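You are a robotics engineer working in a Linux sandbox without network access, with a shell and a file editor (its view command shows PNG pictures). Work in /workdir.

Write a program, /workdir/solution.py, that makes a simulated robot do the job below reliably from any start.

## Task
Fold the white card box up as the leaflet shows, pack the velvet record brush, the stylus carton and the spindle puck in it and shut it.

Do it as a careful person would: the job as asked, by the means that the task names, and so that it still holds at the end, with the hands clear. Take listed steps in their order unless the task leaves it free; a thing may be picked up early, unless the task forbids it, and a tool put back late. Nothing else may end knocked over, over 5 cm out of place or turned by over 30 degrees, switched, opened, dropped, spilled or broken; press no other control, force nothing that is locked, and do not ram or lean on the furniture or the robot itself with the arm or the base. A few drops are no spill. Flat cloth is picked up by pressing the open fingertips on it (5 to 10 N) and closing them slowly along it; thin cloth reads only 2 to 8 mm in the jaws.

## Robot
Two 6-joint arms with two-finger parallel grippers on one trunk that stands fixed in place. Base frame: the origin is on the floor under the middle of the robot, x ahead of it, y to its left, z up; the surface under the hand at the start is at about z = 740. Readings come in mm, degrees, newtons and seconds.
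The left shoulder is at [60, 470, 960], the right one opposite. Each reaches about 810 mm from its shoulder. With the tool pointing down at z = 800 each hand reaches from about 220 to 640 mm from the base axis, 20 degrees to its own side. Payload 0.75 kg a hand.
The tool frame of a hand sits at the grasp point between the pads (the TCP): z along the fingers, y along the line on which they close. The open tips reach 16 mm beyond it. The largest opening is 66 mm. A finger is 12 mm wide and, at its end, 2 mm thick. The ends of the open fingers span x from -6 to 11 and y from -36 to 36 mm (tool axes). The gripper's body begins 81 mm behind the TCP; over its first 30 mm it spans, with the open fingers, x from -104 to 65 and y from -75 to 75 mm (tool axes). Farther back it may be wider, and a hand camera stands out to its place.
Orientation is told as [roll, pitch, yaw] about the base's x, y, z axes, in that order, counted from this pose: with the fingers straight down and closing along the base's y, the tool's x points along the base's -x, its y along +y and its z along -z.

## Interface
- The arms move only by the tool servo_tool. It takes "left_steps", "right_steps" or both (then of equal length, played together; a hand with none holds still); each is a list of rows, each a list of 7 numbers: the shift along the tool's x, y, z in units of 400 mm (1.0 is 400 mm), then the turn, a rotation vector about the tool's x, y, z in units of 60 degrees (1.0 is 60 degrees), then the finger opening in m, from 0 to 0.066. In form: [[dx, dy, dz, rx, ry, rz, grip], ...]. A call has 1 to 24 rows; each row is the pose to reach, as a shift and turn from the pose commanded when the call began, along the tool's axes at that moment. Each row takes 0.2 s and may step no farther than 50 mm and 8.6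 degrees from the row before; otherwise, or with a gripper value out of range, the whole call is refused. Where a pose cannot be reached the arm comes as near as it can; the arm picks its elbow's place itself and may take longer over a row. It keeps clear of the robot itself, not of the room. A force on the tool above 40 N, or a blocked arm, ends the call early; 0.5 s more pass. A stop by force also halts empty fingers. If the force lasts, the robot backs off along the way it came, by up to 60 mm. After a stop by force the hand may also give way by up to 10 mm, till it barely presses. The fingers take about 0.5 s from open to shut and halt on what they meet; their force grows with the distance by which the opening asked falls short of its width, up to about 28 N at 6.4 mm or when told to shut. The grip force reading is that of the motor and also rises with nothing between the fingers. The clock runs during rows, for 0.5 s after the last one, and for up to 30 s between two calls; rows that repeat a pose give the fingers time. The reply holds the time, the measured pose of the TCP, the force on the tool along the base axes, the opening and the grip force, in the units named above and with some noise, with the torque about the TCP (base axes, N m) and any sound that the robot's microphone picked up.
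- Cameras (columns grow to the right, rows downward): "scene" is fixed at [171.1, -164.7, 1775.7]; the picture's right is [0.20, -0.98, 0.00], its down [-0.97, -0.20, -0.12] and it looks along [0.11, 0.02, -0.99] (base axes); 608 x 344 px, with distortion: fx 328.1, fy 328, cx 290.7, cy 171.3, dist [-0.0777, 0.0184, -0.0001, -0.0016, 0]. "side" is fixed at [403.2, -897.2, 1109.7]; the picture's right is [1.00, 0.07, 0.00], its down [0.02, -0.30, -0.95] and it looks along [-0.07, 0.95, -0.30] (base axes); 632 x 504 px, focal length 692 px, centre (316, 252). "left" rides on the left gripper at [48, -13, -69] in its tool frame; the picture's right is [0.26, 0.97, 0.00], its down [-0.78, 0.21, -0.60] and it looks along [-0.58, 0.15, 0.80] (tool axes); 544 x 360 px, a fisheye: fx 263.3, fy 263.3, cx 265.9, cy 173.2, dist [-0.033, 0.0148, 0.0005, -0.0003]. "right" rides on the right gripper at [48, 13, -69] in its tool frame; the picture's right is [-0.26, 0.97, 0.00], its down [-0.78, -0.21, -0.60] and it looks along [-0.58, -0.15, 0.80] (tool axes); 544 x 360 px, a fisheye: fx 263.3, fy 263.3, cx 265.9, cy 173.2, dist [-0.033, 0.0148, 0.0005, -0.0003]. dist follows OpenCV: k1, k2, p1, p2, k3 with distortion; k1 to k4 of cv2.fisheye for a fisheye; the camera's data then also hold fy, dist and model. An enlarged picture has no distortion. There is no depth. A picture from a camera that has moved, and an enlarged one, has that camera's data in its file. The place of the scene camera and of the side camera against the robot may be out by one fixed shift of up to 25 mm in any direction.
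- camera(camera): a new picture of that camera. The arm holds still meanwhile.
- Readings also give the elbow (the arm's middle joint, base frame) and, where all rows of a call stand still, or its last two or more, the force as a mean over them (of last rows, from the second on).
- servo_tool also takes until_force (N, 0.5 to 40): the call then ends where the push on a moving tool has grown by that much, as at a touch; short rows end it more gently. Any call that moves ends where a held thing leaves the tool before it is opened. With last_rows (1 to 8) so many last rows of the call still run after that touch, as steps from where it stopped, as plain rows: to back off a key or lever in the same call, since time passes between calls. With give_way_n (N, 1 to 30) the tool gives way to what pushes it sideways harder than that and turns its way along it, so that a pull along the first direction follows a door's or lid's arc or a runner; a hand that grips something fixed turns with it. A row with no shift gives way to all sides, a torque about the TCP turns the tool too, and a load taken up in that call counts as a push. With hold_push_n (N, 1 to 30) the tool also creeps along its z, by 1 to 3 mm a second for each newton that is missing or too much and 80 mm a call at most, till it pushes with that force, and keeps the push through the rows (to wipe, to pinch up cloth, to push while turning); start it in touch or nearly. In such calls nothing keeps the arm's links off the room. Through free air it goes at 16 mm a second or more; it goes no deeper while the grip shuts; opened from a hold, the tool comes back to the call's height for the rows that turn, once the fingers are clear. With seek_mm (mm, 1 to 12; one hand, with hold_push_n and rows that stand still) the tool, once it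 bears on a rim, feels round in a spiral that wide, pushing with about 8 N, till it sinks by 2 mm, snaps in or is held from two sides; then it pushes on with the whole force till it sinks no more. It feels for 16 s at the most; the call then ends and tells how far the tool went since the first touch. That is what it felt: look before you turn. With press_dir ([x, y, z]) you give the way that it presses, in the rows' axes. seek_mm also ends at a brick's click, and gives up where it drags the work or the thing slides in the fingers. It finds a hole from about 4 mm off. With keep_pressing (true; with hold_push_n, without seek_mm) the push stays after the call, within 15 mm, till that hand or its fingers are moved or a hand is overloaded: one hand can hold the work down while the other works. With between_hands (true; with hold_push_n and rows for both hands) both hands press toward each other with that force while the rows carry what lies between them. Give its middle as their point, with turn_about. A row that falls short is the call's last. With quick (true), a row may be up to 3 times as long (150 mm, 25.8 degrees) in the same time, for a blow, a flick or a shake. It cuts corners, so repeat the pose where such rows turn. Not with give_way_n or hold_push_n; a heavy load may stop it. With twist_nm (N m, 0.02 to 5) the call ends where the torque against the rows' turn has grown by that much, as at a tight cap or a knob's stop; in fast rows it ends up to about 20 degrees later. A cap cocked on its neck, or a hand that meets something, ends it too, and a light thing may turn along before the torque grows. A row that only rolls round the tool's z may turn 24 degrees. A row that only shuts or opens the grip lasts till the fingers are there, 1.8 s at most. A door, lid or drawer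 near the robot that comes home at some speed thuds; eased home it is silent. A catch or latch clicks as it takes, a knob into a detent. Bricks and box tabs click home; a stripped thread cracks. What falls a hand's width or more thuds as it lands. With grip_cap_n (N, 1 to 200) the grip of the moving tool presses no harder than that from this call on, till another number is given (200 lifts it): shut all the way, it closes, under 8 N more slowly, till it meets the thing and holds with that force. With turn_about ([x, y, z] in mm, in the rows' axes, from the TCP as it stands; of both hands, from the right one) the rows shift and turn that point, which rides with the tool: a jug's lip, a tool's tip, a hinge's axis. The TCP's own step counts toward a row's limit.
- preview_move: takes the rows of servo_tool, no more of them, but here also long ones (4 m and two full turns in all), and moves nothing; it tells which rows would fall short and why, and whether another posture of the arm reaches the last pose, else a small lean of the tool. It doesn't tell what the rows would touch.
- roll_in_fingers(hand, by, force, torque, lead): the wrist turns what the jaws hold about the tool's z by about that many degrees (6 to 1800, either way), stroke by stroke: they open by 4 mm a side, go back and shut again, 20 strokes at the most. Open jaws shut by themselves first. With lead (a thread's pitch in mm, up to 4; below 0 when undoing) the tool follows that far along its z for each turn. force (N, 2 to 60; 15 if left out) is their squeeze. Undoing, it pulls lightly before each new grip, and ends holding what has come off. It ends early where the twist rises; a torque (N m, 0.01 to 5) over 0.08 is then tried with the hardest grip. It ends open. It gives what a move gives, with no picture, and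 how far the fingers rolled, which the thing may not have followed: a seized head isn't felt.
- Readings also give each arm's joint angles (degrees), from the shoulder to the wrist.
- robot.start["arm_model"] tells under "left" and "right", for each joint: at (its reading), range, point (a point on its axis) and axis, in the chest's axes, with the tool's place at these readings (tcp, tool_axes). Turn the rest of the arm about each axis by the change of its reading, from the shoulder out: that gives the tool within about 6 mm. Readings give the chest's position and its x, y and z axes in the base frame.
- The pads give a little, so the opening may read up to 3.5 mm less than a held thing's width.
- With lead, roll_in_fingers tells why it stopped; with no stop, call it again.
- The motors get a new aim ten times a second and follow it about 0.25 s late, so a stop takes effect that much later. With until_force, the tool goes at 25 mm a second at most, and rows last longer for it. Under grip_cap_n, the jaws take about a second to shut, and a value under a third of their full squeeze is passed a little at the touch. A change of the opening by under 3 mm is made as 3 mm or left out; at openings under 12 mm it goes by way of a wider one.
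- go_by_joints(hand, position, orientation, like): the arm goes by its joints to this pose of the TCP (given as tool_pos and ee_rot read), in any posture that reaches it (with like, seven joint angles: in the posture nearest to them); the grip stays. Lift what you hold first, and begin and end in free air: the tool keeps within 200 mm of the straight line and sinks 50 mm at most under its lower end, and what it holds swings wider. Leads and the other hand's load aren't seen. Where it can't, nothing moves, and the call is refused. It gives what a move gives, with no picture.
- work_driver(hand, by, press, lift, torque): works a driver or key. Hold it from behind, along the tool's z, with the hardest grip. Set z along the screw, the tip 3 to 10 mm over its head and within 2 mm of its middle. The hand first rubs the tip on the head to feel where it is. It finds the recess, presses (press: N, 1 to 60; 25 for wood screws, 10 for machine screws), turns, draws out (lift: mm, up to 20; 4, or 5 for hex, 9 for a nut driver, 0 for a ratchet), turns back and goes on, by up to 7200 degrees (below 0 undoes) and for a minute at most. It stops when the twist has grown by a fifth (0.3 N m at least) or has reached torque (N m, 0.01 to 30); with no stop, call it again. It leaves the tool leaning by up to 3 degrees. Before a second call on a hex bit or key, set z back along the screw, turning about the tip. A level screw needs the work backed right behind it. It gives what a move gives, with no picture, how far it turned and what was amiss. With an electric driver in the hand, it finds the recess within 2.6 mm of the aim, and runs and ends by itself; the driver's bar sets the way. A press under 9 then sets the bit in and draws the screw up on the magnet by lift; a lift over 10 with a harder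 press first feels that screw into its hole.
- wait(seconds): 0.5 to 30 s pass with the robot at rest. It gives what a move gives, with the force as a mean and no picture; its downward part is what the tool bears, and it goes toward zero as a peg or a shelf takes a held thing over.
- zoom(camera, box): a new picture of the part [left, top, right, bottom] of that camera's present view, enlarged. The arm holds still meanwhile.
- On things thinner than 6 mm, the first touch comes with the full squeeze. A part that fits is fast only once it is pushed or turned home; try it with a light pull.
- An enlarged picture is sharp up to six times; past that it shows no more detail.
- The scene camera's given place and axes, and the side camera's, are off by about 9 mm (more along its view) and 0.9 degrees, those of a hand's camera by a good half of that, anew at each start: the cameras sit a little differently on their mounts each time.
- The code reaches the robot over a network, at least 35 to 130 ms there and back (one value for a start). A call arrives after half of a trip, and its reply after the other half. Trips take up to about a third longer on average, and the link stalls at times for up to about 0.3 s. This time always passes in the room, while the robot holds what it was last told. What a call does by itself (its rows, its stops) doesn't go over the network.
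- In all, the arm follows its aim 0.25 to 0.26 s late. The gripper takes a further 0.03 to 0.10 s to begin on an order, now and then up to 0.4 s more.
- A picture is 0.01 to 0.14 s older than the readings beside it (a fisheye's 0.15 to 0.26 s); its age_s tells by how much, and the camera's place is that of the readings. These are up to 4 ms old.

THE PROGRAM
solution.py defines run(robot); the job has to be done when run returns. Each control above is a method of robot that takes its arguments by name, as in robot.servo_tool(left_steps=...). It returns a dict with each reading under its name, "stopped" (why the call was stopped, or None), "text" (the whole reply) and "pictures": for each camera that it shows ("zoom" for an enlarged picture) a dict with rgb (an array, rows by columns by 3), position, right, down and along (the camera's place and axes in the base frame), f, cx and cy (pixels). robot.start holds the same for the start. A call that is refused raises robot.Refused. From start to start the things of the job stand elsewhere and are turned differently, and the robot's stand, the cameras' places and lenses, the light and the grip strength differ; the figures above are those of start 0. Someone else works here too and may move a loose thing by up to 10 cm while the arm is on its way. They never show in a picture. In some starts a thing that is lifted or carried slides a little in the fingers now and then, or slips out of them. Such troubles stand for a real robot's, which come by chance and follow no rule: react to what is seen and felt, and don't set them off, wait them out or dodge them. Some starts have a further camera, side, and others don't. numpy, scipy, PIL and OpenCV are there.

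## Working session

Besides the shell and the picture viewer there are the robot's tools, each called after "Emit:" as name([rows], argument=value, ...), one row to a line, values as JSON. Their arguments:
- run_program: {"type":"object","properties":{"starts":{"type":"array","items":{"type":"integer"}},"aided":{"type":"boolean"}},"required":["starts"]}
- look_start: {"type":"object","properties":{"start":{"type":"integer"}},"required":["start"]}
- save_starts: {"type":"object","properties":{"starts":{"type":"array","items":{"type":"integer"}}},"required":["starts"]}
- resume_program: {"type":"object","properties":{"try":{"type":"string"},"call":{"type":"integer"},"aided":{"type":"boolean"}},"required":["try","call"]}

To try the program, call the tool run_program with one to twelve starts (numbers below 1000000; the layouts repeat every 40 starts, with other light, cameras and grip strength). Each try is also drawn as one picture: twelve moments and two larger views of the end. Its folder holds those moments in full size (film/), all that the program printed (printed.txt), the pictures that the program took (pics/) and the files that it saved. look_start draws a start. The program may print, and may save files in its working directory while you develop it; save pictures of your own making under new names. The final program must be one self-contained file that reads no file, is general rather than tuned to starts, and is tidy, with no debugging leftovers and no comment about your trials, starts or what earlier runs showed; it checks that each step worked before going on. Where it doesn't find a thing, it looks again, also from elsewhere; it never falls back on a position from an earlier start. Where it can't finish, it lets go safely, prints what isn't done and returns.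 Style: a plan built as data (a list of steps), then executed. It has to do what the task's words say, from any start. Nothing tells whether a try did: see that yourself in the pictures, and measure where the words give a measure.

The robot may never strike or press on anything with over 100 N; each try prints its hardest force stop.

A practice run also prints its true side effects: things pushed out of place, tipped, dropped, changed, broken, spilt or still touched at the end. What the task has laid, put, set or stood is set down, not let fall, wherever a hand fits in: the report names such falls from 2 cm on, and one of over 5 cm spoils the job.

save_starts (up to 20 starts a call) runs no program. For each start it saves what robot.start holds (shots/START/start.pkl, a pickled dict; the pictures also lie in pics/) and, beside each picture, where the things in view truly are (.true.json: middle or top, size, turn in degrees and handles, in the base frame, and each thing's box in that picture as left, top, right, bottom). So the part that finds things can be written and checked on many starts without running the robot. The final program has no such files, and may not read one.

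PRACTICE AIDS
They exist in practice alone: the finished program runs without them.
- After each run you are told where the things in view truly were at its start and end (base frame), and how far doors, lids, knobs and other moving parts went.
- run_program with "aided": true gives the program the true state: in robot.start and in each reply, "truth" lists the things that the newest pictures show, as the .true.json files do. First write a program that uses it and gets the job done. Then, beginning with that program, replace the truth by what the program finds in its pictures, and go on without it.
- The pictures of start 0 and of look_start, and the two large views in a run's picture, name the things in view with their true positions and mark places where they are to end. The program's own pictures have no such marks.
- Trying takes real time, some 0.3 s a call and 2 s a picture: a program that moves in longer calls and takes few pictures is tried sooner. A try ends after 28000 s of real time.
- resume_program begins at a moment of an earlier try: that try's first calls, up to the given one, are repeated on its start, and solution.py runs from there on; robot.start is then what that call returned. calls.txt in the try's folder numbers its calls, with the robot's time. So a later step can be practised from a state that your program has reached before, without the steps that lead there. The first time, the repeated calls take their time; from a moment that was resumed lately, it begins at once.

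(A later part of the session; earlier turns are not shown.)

```bash
cd /workdir && cmp solution.py bak/solution_119.py && echo same && wc -l src/*.py && cat mk.sh && cat src/j_lid.py
```

```text
same
    94 src/a_head.py
   395 src/b_arm.py
   156 src/c_box.py
   293 src/d_eye.py
   145 src/e_room.py
   339 src/f_job.py
   202 src/g_items.py
   178 src/h_station.py
   391 src/i_fold.py
   255 src/j_lid.py
    61 src/k_plan.py
  2509 total
#!/bin/bash
# usage: [CP=runs/NNN*/cp_x.pkl] [LAST=5] mk.sh go  -> dev build
cd /workdir; cat src/*.py dev/dbg.py $(for n in "$@"; do echo dev/$n.py; done) > solution.py
echo "LAST=${LAST:-99}; STALE=${STALE:-0}" >> solution.py
if [ -n "$CP" ]; then f=$(ls $CP | tail -1); echo "STATE='$(base64 -w0 $f)'" >> solution.py; python3 -c "import pickle;print('$f call',pickle.load(open('$f','rb'))['n'])"; else echo "STATE=None" >> solution.py; fi
python3 -m py_compile solution.py


# ---------------------------------------------------------------- the back wall and the lid

LID_RANGES = [{"back wall": (0, 93), "lid": (0, 99)}]
LID_OPEN, LID_DOWN = [{"back wall": (24, 60), "lid": (6, 57)}], [{"back wall": (78, 93), "lid": (66, 99)}]


def hook(box):
    """The right hand hooked over the front wall's top, where it keeps the box from sliding or tipping."""
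    return Aim(box.frame(0, -76, WALL_TOP), box.frame.axes @ Rx(48) @ DOWN, 14, 1)


def unhook(job):
    """The fingers open first, for the wall's top may have wedged between them."""
    axes = job.box.frame.axes
    job.arms.move("right", replace(job.arms["right"].aim, span=28, push=np.zeros(3)), rest=2)
    job.let_go("right", shifts=(axes @ [0, -10, 8], axes @ [0, -55, 20]))


def lid_point(box, wall, lid, radius, x=0.0):
    """Where a finger's end lies on the lid's outside, at some radius from its crease."""
    return box.folded({"back wall": wall, "lid": lid}).panel("lid")(radius, -x, -CARD / 2) + 1.2 * box.frame.axes[:, 1]


def behind_lid(box, wall, lid, radius, lean=48, span=0.0):
    """The left hand behind the lid: under its far end as long as that lies flatter than the finger's back."""
    face, length = 115 - lean, PANELS["lid"].length
    point = lid_point(box, wall, lid, radius)
    if wall + lid < face:
        point = lid_point(box, wall, lid, length) - (length - radius) * box.frame.axes @ [0, cosd(face), sind(face)]
    return Aim(np.maximum(point, [-np.inf, -np.inf, TABLE + 4]), box.frame.axes @ Rx(-lean) @ DOWN, span, -1)


class BackWall(Step):
    """Bend the back wall and the lid up from behind. Let go, they sink half way back and leave the box open."""

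    title = "fold the back wall and the lid up"
    station = MAIN_STATION
    ranges = LID_RANGES
    RISE = [(6, 24, 129), (13, 32, 130), (20, 42, 132), (26, 52, 135), (24, 54, 70)]    # wall, lid, finger's radius
    PUSH = [(wall, max(68 - wall, 0), -6) for wall in (8, 18, 30, 42, 55, 68, 82, 98)]

    def poses(self, box):
        aims = [behind_lid(box, 0, 0, 154).moved(45 * Y), behind_lid(box, *self.PUSH[-1])]
        return [("left", aim) for aim in aims] + [("right", hook(box))] + Shut().poses(box)

    def done(self, job):
        return job.box.angle["back wall"] > 28

    def do(self, job):
        arms = job.arms
        job.watch("left")
        hold_down(job, "right", hook, 12, flat=False)
        job.look("left")
        if job.box.angle["back wall"] + job.box.angle["lid"] < 9:
            self.lift_end(job)
            job.watch("left")
            job.look("left", ranges=[{"back wall": (0, 9), "lid": (0, 27)}])
        box = job.box
        back = box.frame.axes[:, 1]
        under = behind_lid(box, box.angle["back wall"], box.angle["lid"], 127)
        job.travel("left", under.moved(55 * back))
        rise = [stage for stage in self.RISE if sum(stage[:2]) > min(box.angle["back wall"] + box.angle["lid"], 75)]
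        push = [behind_lid(box, *stage) for stage in self.PUSH]
        arms.move("left", under, *(behind_lid(box, *stage) for stage in rise), push[0].moved(9 * back), step=12)
        arms.move("left", *push, step=6, rest=10)
        arms.move("left", *push[:2:-1], push[3].moved(110 * back + 10 * Z), step=12)
        unhook(job)
        job.watch(*HANDS)
        job.look(*HANDS, ranges=LID_OPEN)

    @staticmethod
    def lift_end(job):
        arms, box = job.arms, job.box
        back, under = box.frame.axes[:, 1], behind_lid(box, 0, 0, 154)
        job.travel("left", under.moved(45 * back))
        arms.settle("left")
        arms.move("left", under.moved(2 * back), step=6)
        arms.move("left", *(behind_lid(box, 0, lid, 154) for lid in (5, 10, 20, 30, 42)), behind_lid(box, 6, 48, 154), step=8)
        arms.move("left", *(behind_lid(box, 0, lid, 154) for lid in (42, 30, 20)),
                  behind_lid(box, 0, 20, 154).moved(25 * back), step=10)


@dataclass
class Pack(Step):
    index: int
    station = MAIN_STATION

    @property
    def title(self):
        return f"pack the {make_items()[self.index].name}"

    def poses(self, box):
        return Shut().poses(box)

    def done(self, job):
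        item = job.items[self.index]
        return item.place is not None and self.clearance(job, item.place) > 1

    def clearance(self, job, place):
        """How far the item, at a place, keeps out of the way of the wings and the flap, and off what has been packed."""
        item = job.items[self.index]
        inside = ([80, 70] - abs(job.box.frame.local(item.outline(place))[:, :2])).min()
        return min([inside] + [item.gap(packed, place) for packed in job.items[:self.index]])

    def do(self, job):
        item = job.items[self.index]
        job.watch(*HANDS)
        job.look(*HANDS)
        box = job.box
        shifts = sorted(product(range(-18, 19, 6), (0, -4, 4, 12, 24, 48, 72)), key=np.linalg.norm)
        targets = [(*box.frame(*np.add(item.berth[:2], shift), 0)[:2], box.place[2] + item.berth[2]) for shift in shifts]
        try:
            move_item(job, item, [target for target in targets if self.clearance(job, target) > 6], CARD)
        except NoGrip:
            if item.level:
                drag(job, item, targets[0])
            else:
                park(job, item, [box.place])


class Shut(Step):
    """The left hand brings the lid over, the right one bends the flap in behind the front wall."""

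    title = "shut the lid"
    station = MAIN_STATION
    ranges = LID_RANGES
    # gape, flap, push on the flap, push on the lid
    TUCK = [(25, 70, 2, 1), (25, 85, 3, 1), (25, 100, 3.5, 1.5), (23.5, 112, 4, 3), (18, 110, 4, 4), (13.5, 106, 4, 4.4)]
    PRISE = [(0, 48), (14, 52), (28, 62), (48, 68)]     # span and lean of the fingers

    @staticmethod
    def on_flap(box, gape, flap, push=0.0):
        point = box.folded({"back wall": 90, "lid": 90 - gape, "flap": flap}).panel("flap")(30, 0, -CARD / 2)
        axes = box.frame.axes
        return Aim(point - 1.2 * axes[:, 1], axes @ Rx(35) @ DOWN, finger=1,
                   push=push * axes @ [0, sind(flap - gape), -cosd(flap - gape)])

    @staticmethod
    def flush(box):
        """One finger on the front wall's top, the other on the lid."""
        return Aim(box.frame(0, -78, WALL_TOP), box.frame.axes @ DOWN, 20, -1)

    def poses(self, box):
        left = [behind_lid(box, wall, lid, 48, 42, 60) for wall, lid in ((41, 28), (90, 63))]
        right = [hook(box), self.on_flap(box, 25, 55), self.flush(box), Aim(box.frame(0, 0, 70), DOWN, 30)]
        return [("left", aim) for aim in left] + [("right", aim) for aim in right]

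    def done(self, job):
        return job.box.gape < 5 and job.box.angle["back wall"] > 82

    def do(self, job):
        job.watch(*HANDS)
        job.look(*HANDS)
        if job.box.gape > 14:
            self.bring_over(job)
            self.tuck(job)
            job.watch(*HANDS)
            job.look(*HANDS, ranges=LID_DOWN)
        if 2.5 < job.box.gape <= 14:
            proud = self.press_home(job)
            job.watch("right")
            job.look(*HANDS, ranges=LID_DOWN)
            if proud > 8 and not self.done(job):
                self.prise_open(job)
                self.repack(job)

    def press_home(self, job):
        """Press the lid down as far as it goes easily. Returns by how much it then stands proud of the front wall."""
        arms, aim = job.arms, self.flush(job.box)
        proud = max(job.box.crease("flap").origin[2] - aim.point[2], 1)
        job.travel("right", aim.moved((proud + 8) * Z))
        arms.settle("right")
        for height in np.arange(0, proud, 5)[::-1]:
            arms.move("right", aim.moved(height * Z, push=-(5 if height else 10) * Z), step=2, rest=2)
            proud = arms["right"].now(aim).point[2] - aim.point[2]
            if proud > height + 3:
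                break
        job.let_go("right")
        return proud

    def prise_open(self, job):
        """One finger holds the front wall down while the other, opening, carries the flap up and out."""
        axes = job.box.frame.axes
        first, *rest = (Aim(job.box.frame(0, -75, WALL_TOP), axes @ Rx(lean) @ DOWN, span, -1) for span, lean in self.PRISE)
        job.travel("right", first.moved(axes @ [0, -25, 6]))
        job.arms.move("right", first.moved(3 * Z), *(aim.moved(0, push=-4 * Z) for aim in (first, *rest)), step=4, swing=1.5)
        job.let_go("right", shifts=(axes @ [0, 0, 12], axes @ [0, -70, 20]))
        job.watch("right")
        job.look(*HANDS, ranges=LID_RANGES)
        if job.box.gape < 60:
            raise Trouble("the lid neither shuts nor opens again")

    @staticmethod
    def repack(job):
        """See where the things in the box lie now, and put back what has got into the lid's way."""
        for item in job.items:
            sight(job, item, fingertip(item.top, job.box.frame.axes @ Rx(15) @ Rz(90) @ DOWN))
        for step in map(Pack, range(len(job.items))):
            carry_out(job, step)

    @staticmethod
    def bring_over(job):
        arms = job.arms
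        hold_down(job, "right", hook, 12, flat=False)
        job.look("left")
        box = job.box

        def behind(wall, lid, radius=48):
            return replace(behind_lid(box, wall, lid, radius, 42, 60), point=lid_point(box, wall, lid, radius))

        touch = behind(box.angle["back wall"], box.angle["lid"], 30)
        job.travel("left", touch.moved(box.frame.axes @ [0, 110, 10]))
        arms.move("left", touch, step=12)
        stages = [(wall, max(lid, box.angle["lid"] + 5), radius)
                  for wall, lid, radius in ((60, 28, 31), (75, 32, 33), (89, 40, 36), (90, 48, 43), (90, 55, 48))]
        arms.move("left", *(behind(*stage) for stage in stages), step=6)
        unhook(job)
        arms.move("left", behind(90, 63), step=4)
        job.tracker.expect("back wall", 89, 3)
        job.tracker.expect("lid", 63, 5)
        job.watch("right")
        job.look("right", ranges=[{"lid": (45, 80)}])

    def tuck(self, job):
        arms, box = job.arms, job.box
        tip = arms["left"].now(arms["left"].aim).point
        radius, x = box.panel("lid").local(tip)[0] + 1, box.frame.local(tip)[0]
        y, z = box.frame.local(lid_point(box, 90, 67, radius))[1:]
        span = np.hypot(83.3 - y, z - 42)

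        def on_lid(gape, ahead=0.0, down=2.0, play=0.0):
            """One finger on the lid, the other behind the back wall."""
            point = lid_point(box, 90, 90 - gape, radius, x)
            lean = np.degrees(np.arccos(min((83.3 + play - box.frame.local(point)[1]) / span, 1)))
            return Aim(point, box.frame.axes @ Rx(-lean) @ DOWN, span, -1, push=box.frame.axes @ [0, -ahead, -down])

        arms.move("left", on_lid(25), step=3, swing=2)
        job.look("right", ranges=[{"lid": (55, 82)}])
        box = job.box
        back = box.frame.axes[:, 1]
        touch = self.on_flap(box, box.gape, box.angle["flap"])
        job.travel("right", touch.moved(-25 * back + 5 * Z))
        arms.settle("right")
        arms.move("right", touch, step=5)
        for gape, flap, push, down in self.TUCK:
            arms.move_both({"left": [on_lid(gape, push, down)], "right": [self.on_flap(box, gape, flap, push)]}, 4, rest=2)
        off = self.on_flap(box, *self.TUCK[-1][:2]).moved(-14 * back + 2 * Z)
        arms.move_both({"left": [on_lid(12, 1, 5)], "right": [off]}, 4, rest=2)
        arms.move("right", off.moved(-30 * back + 30 * Z))
        for gape, down in ((8, 6), (6, 6)):
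            arms.move("left", on_lid(gape, 1, down, 1.5), step=4, swing=2)
        arms.move("left", arms["left"].aim.moved(6 * Z + 2 * back, push=np.zeros(3)), step=2)
        arms.move("left", arms["left"].aim.moved(60 * Z + 30 * back), step=10)
```

```bash
cd /workdir && cat src/k_*.py && ls src
```

```text
# ---------------------------------------------------------------- the plan

PLAN = [
    Survey(),
    Calibrate("left"),
    Calibrate("right"),
    MakeRoom(),
    Pinch("right side", rest=89, bend=138, squeeze=155, along=45, station=SIDE_STATION),
    Pinch("left side", rest=89, bend=138, squeeze=156, flip=-1, along=-58, station=SIDE_STATION),
    Ear("right front ear", rest=82, bend=158),
    Ear("left front ear", rest=82, bend=158),
    Ear("right back ear", rest=91, bend=167),
    Ear("left back ear", rest=91, bend=167),
    Curl("inner wall", rest=9, bend=60, flip=-1, along=-5),
    FrontWall(),
    # the lid's own creases need the table under it, so they are made before it goes up
    Pinch("right wing", rest=90, bend=165, squeeze=159, deep=31),
    Pinch("left wing", rest=90, bend=165, squeeze=159, deep=31, flip=-1),
    Pinch("flap", rest=50, bend=103),
    BackWall(),
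    Pack(0),
    Pack(1),
    Pack(2),
    Shut(),
]
TRIES = 8


def carry_out(job, step):
    """Try a step until it is seen to be done. After a try that fails, let go and find the box again."""
    for attempt in range(TRIES):
        try:
            if attempt:
                job.recover()
                if job.ready:
                    job.look_again(step.ranges)
            if not step.done(job):
                if step.station and job.box.gape > 60:
                    bring(job, step)
                step.do(job)
            if step.done(job):
                return True
        except (Trouble, ValueError, job.robot.Refused) as trouble:
            print(f"While trying to {step.title}: {trouble}")
    return False


def run(robot):
    job = Job(robot)
    job.recover()
    for number, step in enumerate(PLAN):
        if not carry_out(job, step):
            print("Not done: " + "; ".join(later.title for later in PLAN[number:]) + ".")
            break
    else:
        print("The box is folded, packed and shut.")
    with suppress(Trouble, robot.Refused):
        job.recover()
        job.go_home()
a_head.py
b_arm.py
c_box.py
d_eye.py
e_room.py
f_job.py
g_items.py
h_station.py
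i_fold.py
j_lid.py
k_plan.py
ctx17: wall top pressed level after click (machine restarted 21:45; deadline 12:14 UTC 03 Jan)
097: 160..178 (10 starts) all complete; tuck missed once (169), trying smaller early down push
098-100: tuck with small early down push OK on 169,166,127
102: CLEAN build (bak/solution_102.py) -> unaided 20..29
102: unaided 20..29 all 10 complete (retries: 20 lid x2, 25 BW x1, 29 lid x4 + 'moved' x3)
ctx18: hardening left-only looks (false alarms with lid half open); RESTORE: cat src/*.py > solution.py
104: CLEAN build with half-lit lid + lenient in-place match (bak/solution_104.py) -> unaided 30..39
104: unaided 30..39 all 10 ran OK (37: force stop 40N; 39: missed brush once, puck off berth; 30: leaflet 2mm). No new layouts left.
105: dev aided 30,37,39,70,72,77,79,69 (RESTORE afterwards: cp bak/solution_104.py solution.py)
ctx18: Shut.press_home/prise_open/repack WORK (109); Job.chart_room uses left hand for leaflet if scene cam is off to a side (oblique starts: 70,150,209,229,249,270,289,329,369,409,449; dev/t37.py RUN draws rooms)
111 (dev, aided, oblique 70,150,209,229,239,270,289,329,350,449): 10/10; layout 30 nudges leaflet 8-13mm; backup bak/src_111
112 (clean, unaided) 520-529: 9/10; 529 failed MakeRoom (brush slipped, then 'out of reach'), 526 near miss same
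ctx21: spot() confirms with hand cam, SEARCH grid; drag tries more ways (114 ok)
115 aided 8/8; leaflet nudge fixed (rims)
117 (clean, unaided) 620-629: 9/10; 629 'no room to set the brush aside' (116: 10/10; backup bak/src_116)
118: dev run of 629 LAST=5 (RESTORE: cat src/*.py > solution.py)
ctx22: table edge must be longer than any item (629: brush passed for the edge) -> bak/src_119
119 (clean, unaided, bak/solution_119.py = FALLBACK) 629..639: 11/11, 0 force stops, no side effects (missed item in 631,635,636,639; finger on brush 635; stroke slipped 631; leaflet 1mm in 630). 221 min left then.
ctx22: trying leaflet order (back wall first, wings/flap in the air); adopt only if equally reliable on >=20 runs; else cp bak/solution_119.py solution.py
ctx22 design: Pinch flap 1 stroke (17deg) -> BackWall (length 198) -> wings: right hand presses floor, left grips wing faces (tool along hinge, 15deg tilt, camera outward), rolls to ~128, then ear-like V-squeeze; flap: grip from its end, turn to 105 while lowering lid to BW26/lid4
```

```bash
cd /workdir && cat src/i_fold.py
```

```text
# ---------------------------------------------------------------- folding with one hand

SET_SHARE = 0.63                    # how much of a further bend a crease keeps
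PRESS = 20.0
DWELL = 9.0                         # seconds for which a crease is held bent, so that it keeps more


def rim_in_hand(length, angle, inset, roll):
    """Where a panel's rim lies from the inner finger's end: across the jaws and up along them."""
    rim = np.array([length * cosd(angle) + inset, length * sind(angle) - CARD / 2])
    return rim @ [cosd(roll), sind(roll)], rim @ [-sind(roll), cosd(roll)]


def span_at(length, angle, inset, roll):
    """The span at which the outer finger holds a panel at this angle."""
    if angle - roll > 90:
        return (CARD / 2 * (1 + cosd(angle)) + inset * sind(angle)) / sind(angle - roll)
    across, up = rim_in_hand(length, angle, inset, roll)
    return across + CARD / 2 * sind(angle - roll) - 0.07 * max(up, 0)


@dataclass
class Pinch(Step):
    """Fold a panel up stroke by stroke, far beyond the angle at which it is to rest.

    The inner finger holds the card down beside the crease. The outer one sticks to the panel's rim
    and takes it along while the hand rolls over the inner finger's end.
    """
    name: str
    rest: float                     # the least angle at which it is to rest
    bend: float                     # how far a stroke bends it at the most
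    squeeze: float = None           # how far a last squeeze bends it, where the strokes are not enough
    deep: float = 44.0              # how far from the crease the inner finger stands for that
    flip: int = 1
    along: float = 0.0
    station: tuple = MAIN_STATION
    hand = "left"
    inset = 40.0

    @property
    def title(self):
        return f"fold the {self.name}"

    @property
    def length(self):
        return PANELS[self.name].length

    @property
    def ranges(self):
        return [{self.name: (0, 104)}] + [{ear: (-56, 8)} for ear in carried_by(self.name)[1:]]

    def angle(self, box):
        return max(box.angle[self.name], 0)

    def aim(self, crease, inset, z, roll, span, **rest):
        axes = crease.axes @ Ry(-roll) @ Rz(-90 * self.flip) @ DOWN
        return Aim(crease(-inset, self.along, z), axes, span, -self.flip, **rest)

    def poses(self, box):
        crease = box.crease(self.name)
        stages = [(4, 1.5, -2.7, WIDE), (4, 60, 0, WIDE), (4, 1.5, 30, WIDE)] + [(self.deep, 1.5, 45, 16)] * (self.bend > 90)
        return [(self.hand, self.aim(crease, *stage)) for stage in stages]

    def done(self, job):
        return self.angle(job.box) >= job.enough(self.name, self.rest)

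    def do(self, job):
        hand, more = self.hand, 0.0
        for _ in range(9):
            bring(job, self)
            job.watch(other(hand))
            job.approach(hand, self.aim(job.box.crease(self.name), min(self.inset, 20), 0, 0, WIDE), other(hand))
            squeezing, last = self.squeeze and self.angle(job.box) > 68, False
            try:
                if squeezing:
                    last = self.press_over(job, min(self.squeeze + more, self.squeeze + 6))
                else:
                    last = self.stroke(job, self.bend + more) and not self.squeeze
            except Trouble as trouble:
                print(f"A stroke on the {self.name} broke off: {trouble}")
            job.bends[self.name] += last
            for _ in range(3):
                with suppress(Trouble):
                    self.come_off(job)
                    break
            job.hover(hand, job.arms[hand].aim)
            job.look(*HANDS, ranges=self.ranges[:None if squeezing else 1])
            if self.done(job):
                return
            more += last * min((self.rest + 2 - self.angle(job.box)) / SET_SHARE, 8)

    def set_on(self, job, deepest, roll):
        """Set the open hand astride the panel and press. Returns the crease as the hand has found it, and the inset."""
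        angle, crease = self.angle(job.box), Box(job.box.place).crease(self.name)
        inset = min(WIDE - self.length * cosd(angle) - CARD / 2 * sind(angle) - 4.3, deepest)
        job.press(self.hand, self.aim(crease, inset, CARD / 2, roll, WIDE), PRESS)
        u, along, z = crease.local(job.arms[self.hand].aim.point)
        return crease.child((0, along - self.along, z), np.eye(3)), -u

    def come_off(self, job):
        """Roll the fingers upright before the push ends, for a rolled one may take the card along.

        They open on the way: opened wide at once, the outer one would catch on the panel's rim and lever it back.
        """
        arm, crease = job.arms[self.hand], Box(job.box.place).crease(self.name)
        level = self.aim(crease, 0, 0, 0, WIDE)
        erect = level.axes[:, 2] @ arm.aim.axes[:, 2]
        held = replace(arm.aim.seen_as(level), span=arm.opening, grip=None, push=-0.8 * PRESS * (erect < cosd(10)) * Z)
        eased = min(max(self.length * cosd(65) - crease.local(held.point)[0] * erect, held.span + 4), WIDE)
        opening = [replace(held, span=span) for span in np.linspace(held.span, eased, int((eased - held.span) / 6) + 2)]
        upright = replace(level, point=held.point, push=held.push)
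        job.arms.move(self.hand, *opening, rest=0)
        job.arms.move(self.hand, replace(held.toward(upright, 0.85), span=WIDE, grip=None),
                      upright.moved(8 * Z, push=np.zeros(3)), grip_cap_n=200)
        arm.bias[:] = 0

    def stroke(self, job, goal):
        """Returns whether the stroke was to reach the goal."""
        arms, hand, length, start = job.arms, self.hand, self.length, self.angle(job.box)
        first, last, cap, short = (-2.7, 30, 10, 8) if start < 10 else (0, 45, 7, 5)
        crease, inset = self.set_on(job, self.inset, first)
        push, up = crease.axes @ [-4, 0, -PRESS], rim_in_hand(length, start, inset, first)[1]
        path = []
        for roll in np.linspace(first, last, int((last - first) / 2.9) + 1):
            angle = roll + np.degrees(np.arcsin(min((up + inset * sind(roll) + CARD / 2 * cosd(roll)) / length, 0.9999)))
            span = span_at(length, angle, inset, roll)
            path.append(self.aim(crease, inset, 1.2 * sind(roll), roll, span, grip=span - short,
                                 push=push - 0.7 * cap * sind(roll) * Z))
            if angle > goal:
                break
        arms.move(hand, path[0], rest=3, grip_cap_n=cap)
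        arms.move(hand, *path[1:], rest=0)
        if inset > 19 and goal > max(angle, 125) and span > span_at(length, goal - 6, inset, roll):
            spans = np.linspace(span, span_at(length, goal, inset, roll), int(span / 5) + 2)[1:]
            arms.move(hand, *(self.aim(crease, inset, 1.2 * sind(roll), roll, s, grip=s - 4, push=push) for s in spans),
                      rest=3, grip_cap_n=16)
            arms.wait(DWELL)
            angle = goal
        return angle >= goal

    def press_over(self, job, goal):
        """Lean the outer finger on the upright panel and squeeze it down."""
        arms, hand = job.arms, self.hand
        crease, inset = self.set_on(job, self.deep, 0)

        def rolled(span, inward=2, **rest):
            return self.aim(crease, inset, 1.2 * sind(45), 45, span, push=crease.axes @ [-inward, 0, -PRESS], **rest)

        half_way = span_at(self.length, 136, inset, 45)
        arms.move(hand, rolled(WIDE), swing=4)
        arms.move(hand, *map(rolled, np.linspace(WIDE, half_way, 8)[1:]), rest=2)
        slid_to = -crease.local(arms[hand].now(rolled(half_way)).point)[0]
        end = span_at(self.length, goal, min(inset, slid_to + 1), 45) - 1
        spans = end + 2 + (half_way - end - 2) * 0.75 ** np.arange(1, 12)
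        arms.move(hand, *(rolled(span, 3, grip=end) for span in spans), grip_cap_n=20)
        arms.wait(DWELL)
        return True


@dataclass
class Curl(Pinch):
    """Bend the front wall's far end up a little, so that a finger gets under it."""
    hand = "right"
    inset = 3.5
    ranges = [{"wall top": (0, 18)}]

    def angle(self, box):
        return max(box.angle["wall top"] + box.angle["inner wall"], 0)


# ---------------------------------------------------------------- folding with both hands

def hold_down(job, hand, where, force=16.0, flat=True):
    """Keep the box still with a fingertip at the aim that where(box) gives."""
    job.approach(hand, where(job.box), other(hand), height=120)
    job.press(hand, where(job.box), force, flat)


@dataclass
class Ear(Step):
    """Turn an ear in while the other hand holds the card down: first swept round, then squeezed against its side."""
    name: str
    rest: float                     # the least angle at which it is to rest
    bend: float
    station = MAIN_STATION

    def __post_init__(self):
        self.title, self.ranges = f"turn the {self.name} in", [{self.name: (-56, 104)}]
        self.sx, self.sy = np.sign(PANELS[self.name].crease)
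        self.hand = "left" if self.sy > 0 else "right"

    def holder(self, box):
        y, heading = (-115, 80) if self.sy > 0 else (45, -80)
        return fingertip(box.frame(0, y, CARD), box.frame.axes @ Rz(heading) @ Ry(-22) @ DOWN)

    def aim(self, box, angle, finger, radius=38.0, span=WIDE, squeezing=False):
        """The inner (1) or the outer finger (-1) on the ear's outside; squeezing, the outer one backs the side wall."""
        x, y = 87 - radius * sind(angle) + 1.5 * cosd(angle), 78.2 + radius * cosd(angle) + 1.5 * sind(angle)
        axes = box.frame.axes @ Rx(-20 * self.sy) @ Rz(90 * self.sy) @ DOWN
        return Aim(box.frame(self.sx * x, self.sy * y, 11), axes, span - x * squeezing, finger * self.sx * self.sy, 1)

    def poses(self, box):
        aims = [self.aim(box, -56, -1, 50), self.aim(box, 95, -1), self.aim(box, 20, 1, 42), self.aim(box, 125, 1),
                self.aim(box, self.bend, 1, span=88.5, squeezing=True)]
        return [(self.hand, aim) for aim in aims] + [(other(self.hand), self.holder(box))]

    def done(self, job):
        return job.box.angle[self.name] >= job.enough(self.name, self.rest)

    def do(self, job):
        hand, bend, side = self.hand, self.bend, PANELS[self.name].parent
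        job.watch(hand)
        hold_down(job, other(hand), self.holder)
        job.approach(hand, self.aim(job.box, 0, -1))
        for _ in range(5):
            start = job.box.angle[self.name]
            squeezed = start > 35
            if squeezed:
                self.squeeze(job, bend)
                moved = {self.name: (start - 8, 104)}
            else:
                self.sweep(job)
                moved = {side: (min(job.box.angle[side], 90) - 3, job.box.angle[side] + 1), self.name: (start - 8, 64)}
            job.bends[self.name] += squeezed
            job.hover(hand, job.arms[hand].aim)
            job.look(hand, ranges=[moved])
            if self.done(job):
                break
            bend = min(bend + squeezed * (self.rest + 3 - job.box.angle[self.name]) / SET_SHARE, 170)
        job.let_go(other(hand))

    def sweep(self, job):
        box, start = job.box, min(job.box.angle[self.name], 0)
        job.travel(self.hand, self.aim(box, min(start - 22, -56), -1, 50))
        job.arms.move(self.hand, *(self.aim(box, angle, -1) for angle in np.linspace(start, 95, 7)), step=8)
        job.arms.move(self.hand, *(self.aim(box, angle, -1) for angle in (70, 45, 22)), step=12)

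    def squeeze(self, job, bend):
        arms, hand, box, start = job.arms, self.hand, job.box, job.box.angle[self.name]

        def between(angle, side):
            return self.aim(box, angle, 1, span=side, squeezing=True)

        job.travel(hand, self.aim(box, start - 27, 1, 42))
        arms.settle(hand)
        arms.move(hand, *(self.aim(box, angle, 1) for angle in np.linspace(start, 125, 5)), step=8)
        arms.move(hand, *(between(125, side) for side in np.linspace(114, 90, 4)))
        arms.move(hand, *(between(angle, 88.5) for angle in np.linspace(125, bend, 6)[1:]), step=4, rest=10, grip_cap_n=14)
        arms.move(hand, *(between(angle, 90) for angle in (145, 130, 115, 100)),
                  self.aim(box, 85, 1), self.aim(box, 66, 1), step=10, grip_cap_n=200)


class FrontWall(Step):
    """Raise the front wall, roll its far end over the ears, squeeze it until the tabs click and press its top level.

    Of two creases in a row the softer one takes all the bend, so the finger always pushes close to the one that is to bend.
    """

    title = "roll the front wall over the ears"
    station = MAIN_STATION
    ranges = [{"front wall": (0, 90), "wall top": (0, 90)}]
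    RAISED = [{"front wall": (0, 60), "wall top": (0, 27)}]
    HOME = {"front wall": 89.5, "wall top": 87, "inner wall": 92.5,
            **dict.fromkeys(("right side", "left side", "right front ear", "left front ear"), 89.5)}
    PUSH = [(10, 44), (22, 44), (35, 44), (50, 44), (65, 40), (80, 32), (95, 24)]       # wall, lean of the finger
    # the inner finger's way round the wall's upper crease and its distance from it, span, push
    ROLL = [(28, 16, 50, 12), (52, 16, 46, 12), (76, 16.5, 40, 13), (98, 17, 34, 15), (112, 17.5, 28, 17)]
    DOWN_INSIDE = [(117, 32, 33, 5), (121, 42, 42, 3), (135, 43, 34, 3)]

    @staticmethod
    def holder(box):
        return fingertip(box.frame(0, 40, CARD), box.frame.axes @ Rx(-32) @ DOWN)

    @staticmethod
    def astride(box, y, z, span, lean=0, finger=1, **rest):
        return Aim(box.frame(0, y, z), box.frame.axes @ Rx(lean) @ DOWN, span, finger, **rest)

    def under_rim(self, box, wall, curl, push=0.0):
        """The back of the shut fingers under the rim of the wall's curled end."""
        end = box.folded({"front wall": wall, "wall top": 0, "inner wall": curl}).panel("inner wall")
        y, z = box.frame.local(end(PANELS["inner wall"].length, 0, -CARD / 2))[1:]
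        return self.astride(box, y + 2, max(z - 12, 3), 0, 40, push=push * box.frame.axes[:, 1])

    def behind(self, box, wall, lean, span=0.0, finger=1):
        """A finger's end on the outside of the wall itself."""
        y, z = box.frame.local(box.folded({"front wall": wall}).panel("front wall")(45, 0, -CARD))[1:]
        return self.astride(box, y, z, span, lean, finger)

    def over_top(self, box, angle, radius, span, push):
        """The inner finger pressing the end of the upright wall round its upper crease."""
        y, z = box.frame.local(box.folded({"front wall": 90}).crease("wall top").origin)[1:]
        return self.astride(box, y + radius * sind(angle), z + radius * cosd(angle), span,
                            push=push * box.frame.axes @ [0, max(cosd(angle + 12), 0.15), -sind(angle + 12)])

    @staticmethod
    def on_top(box):
        """The ends of the shut fingers across the top of the rolled wall."""
        return Aim(box.frame(0, -76, WALL_TOP), box.frame.axes @ Rz(90) @ DOWN)

    def poses(self, box):
        aims = [self.under_rim(box, 0, 10).moved(-25 * Y), self.behind(box, *self.PUSH[0]).moved(-9 * Y),
                self.astride(box, -41, 54, 56), self.astride(box, -62, 14, 21, -6), self.on_top(box)]
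        return [("right", aim) for aim in aims] + [("left", self.holder(box))]

    @staticmethod
    def curl(box):
        return box.angle["wall top"] + box.angle["inner wall"]

    def done(self, job):
        return job.box.angle["front wall"] > 83 and self.curl(job.box) > 168

    def do(self, job):
        job.watch("right")
        hold_down(job, "left", self.holder, 22)
        job.look("right", held=True)
        if job.box.angle["front wall"] < 30 and self.curl(job.box) < 60:
            self.lift(job)
        if self.curl(job.box) < 60:
            self.roll_over(job)
        else:
            self.push_up(job)
        self.squeeze_home(job)
        job.let_go("left")
        if job.arms.heard.count("click") < 2:
            raise Trouble("the tabs have not clicked home")
        for name, angle in self.HOME.items():
            job.tracker.expect(name, angle, 0.2)
        job.locked.update(self.HOME)
        job.watch(*HANDS)
        job.look(*HANDS)
        job.press("right", self.on_top(job.box), 18, flat=False)
        job.arms.wait(3)
        job.let_go("right")

    def lift(self, job):
        """Lift the wall by its end until the finger gets under the wall itself, and push it upright."""
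        arms, box = job.arms, job.box
        start, curl, back = box.angle["front wall"], self.curl(box), box.frame.axes[:, 1]
        job.travel("right", self.under_rim(box, start, curl).moved(-16 * back))
        arms.settle("right")
        rise = [(start, curl), (start + 3, curl + 10), (max(start, 16), curl + 15), (32, curl + 20)]
        push = [self.behind(box, *stage) for stage in self.PUSH]
        arms.move("right", *(self.under_rim(box, *stage, 3) for stage in rise), push[0].moved(-9 * back), step=6, rest=0)
        arms.move("right", *push, step=7, rest=5)
        arms.move("right", *push[:2:-1], push[3].moved(-55 * back), step=14)
        job.hover("right", Aim(box.frame(-75, -90, 0), box.frame.axes @ DOWN), 170)
        job.look("right", ranges=self.RAISED, held=True)
        if job.box.angle["front wall"] < 30:
            raise Trouble("the front wall has not come up")

    def roll_over(self, job):
        arms, box = job.arms, job.box
        start, back = box.angle["front wall"], box.frame.axes[:, 1]
        push = [self.behind(box, start, 44), *(self.behind(box, *stage) for stage in self.PUSH if stage[0] > start + 5)]
        job.travel("right", push[0].moved(-45 * back))
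        arms.move("right", *push, step=10, rest=0)
        top = replace(self.over_top(box, 2, 14, 0, 0), push=2 * back)
        arms.move("right", *(replace(top, span=span) for span in np.linspace(0, 50, 9)), step=5, swing=4)
        arms.move("right", *(self.over_top(box, *stage) for stage in self.ROLL), step=4, rest=4)
        arms.move("right", *(self.over_top(box, *stage) for stage in self.DOWN_INSIDE), step=4)

    def push_up(self, job):
        """Raise a wall whose end is bent well over: the outer finger behind it, the inner one above that end."""
        arms, box, start = job.arms, job.box, min(job.box.angle["front wall"], 80)
        first = self.behind(box, start, 40, WIDE, -1).moved(box.frame.axes @ [0, -10, 0])
        job.travel("right", first.moved(-50 * first.axes[:, 2]))
        arms.move("right", first, *(self.behind(box, wall, 40, WIDE, -1) for wall in np.linspace(start, 89, 5)), step=7)
        arms.move("right", *(self.behind(box, 89, *stage, -1) for stage in ((35, 56), (28, 51), (15, 46), (4, 45))), step=4, swing=3)
        arms.move("right", *(self.over_top(box, *stage) for stage in self.DOWN_INSIDE[1:]), step=4)

    def squeeze_home(self, job):
        """Squeeze the doubled wall and rock the hand: one way lifts the tabs over the floor, the other drives them in."""
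        arms, box = job.arms, job.box

        def squeezing(lean, span, grip=0):
            return self.astride(box, -83.3, 15, span, lean, -1, grip=grip)

        arms.move("right", self.astride(box, -56, 17, 28, -2), self.astride(box, -62, 14, 21, -6), step=4)
        arms.heard = ""
        arms.move("right", squeezing(-6, 17), rest=3, grip_cap_n=200)
        for stroke in range(5):
            if stroke and arms["right"].opening < 11:
                arms.move("right", squeezing(-6, 13, 13), squeezing(7, 13, 13), swing=4)
            for lean in (7, -7):
                arms.move("right", squeezing(lean, arms["right"].opening), swing=3, rest=3)
            if arms.heard.count("click") > 1:
                break
        arms.move("right", self.astride(box, -90, 15, 30, 0, -1), rest=3)
        arms.move("right", arms["right"].aim.moved(80 * Z))
```

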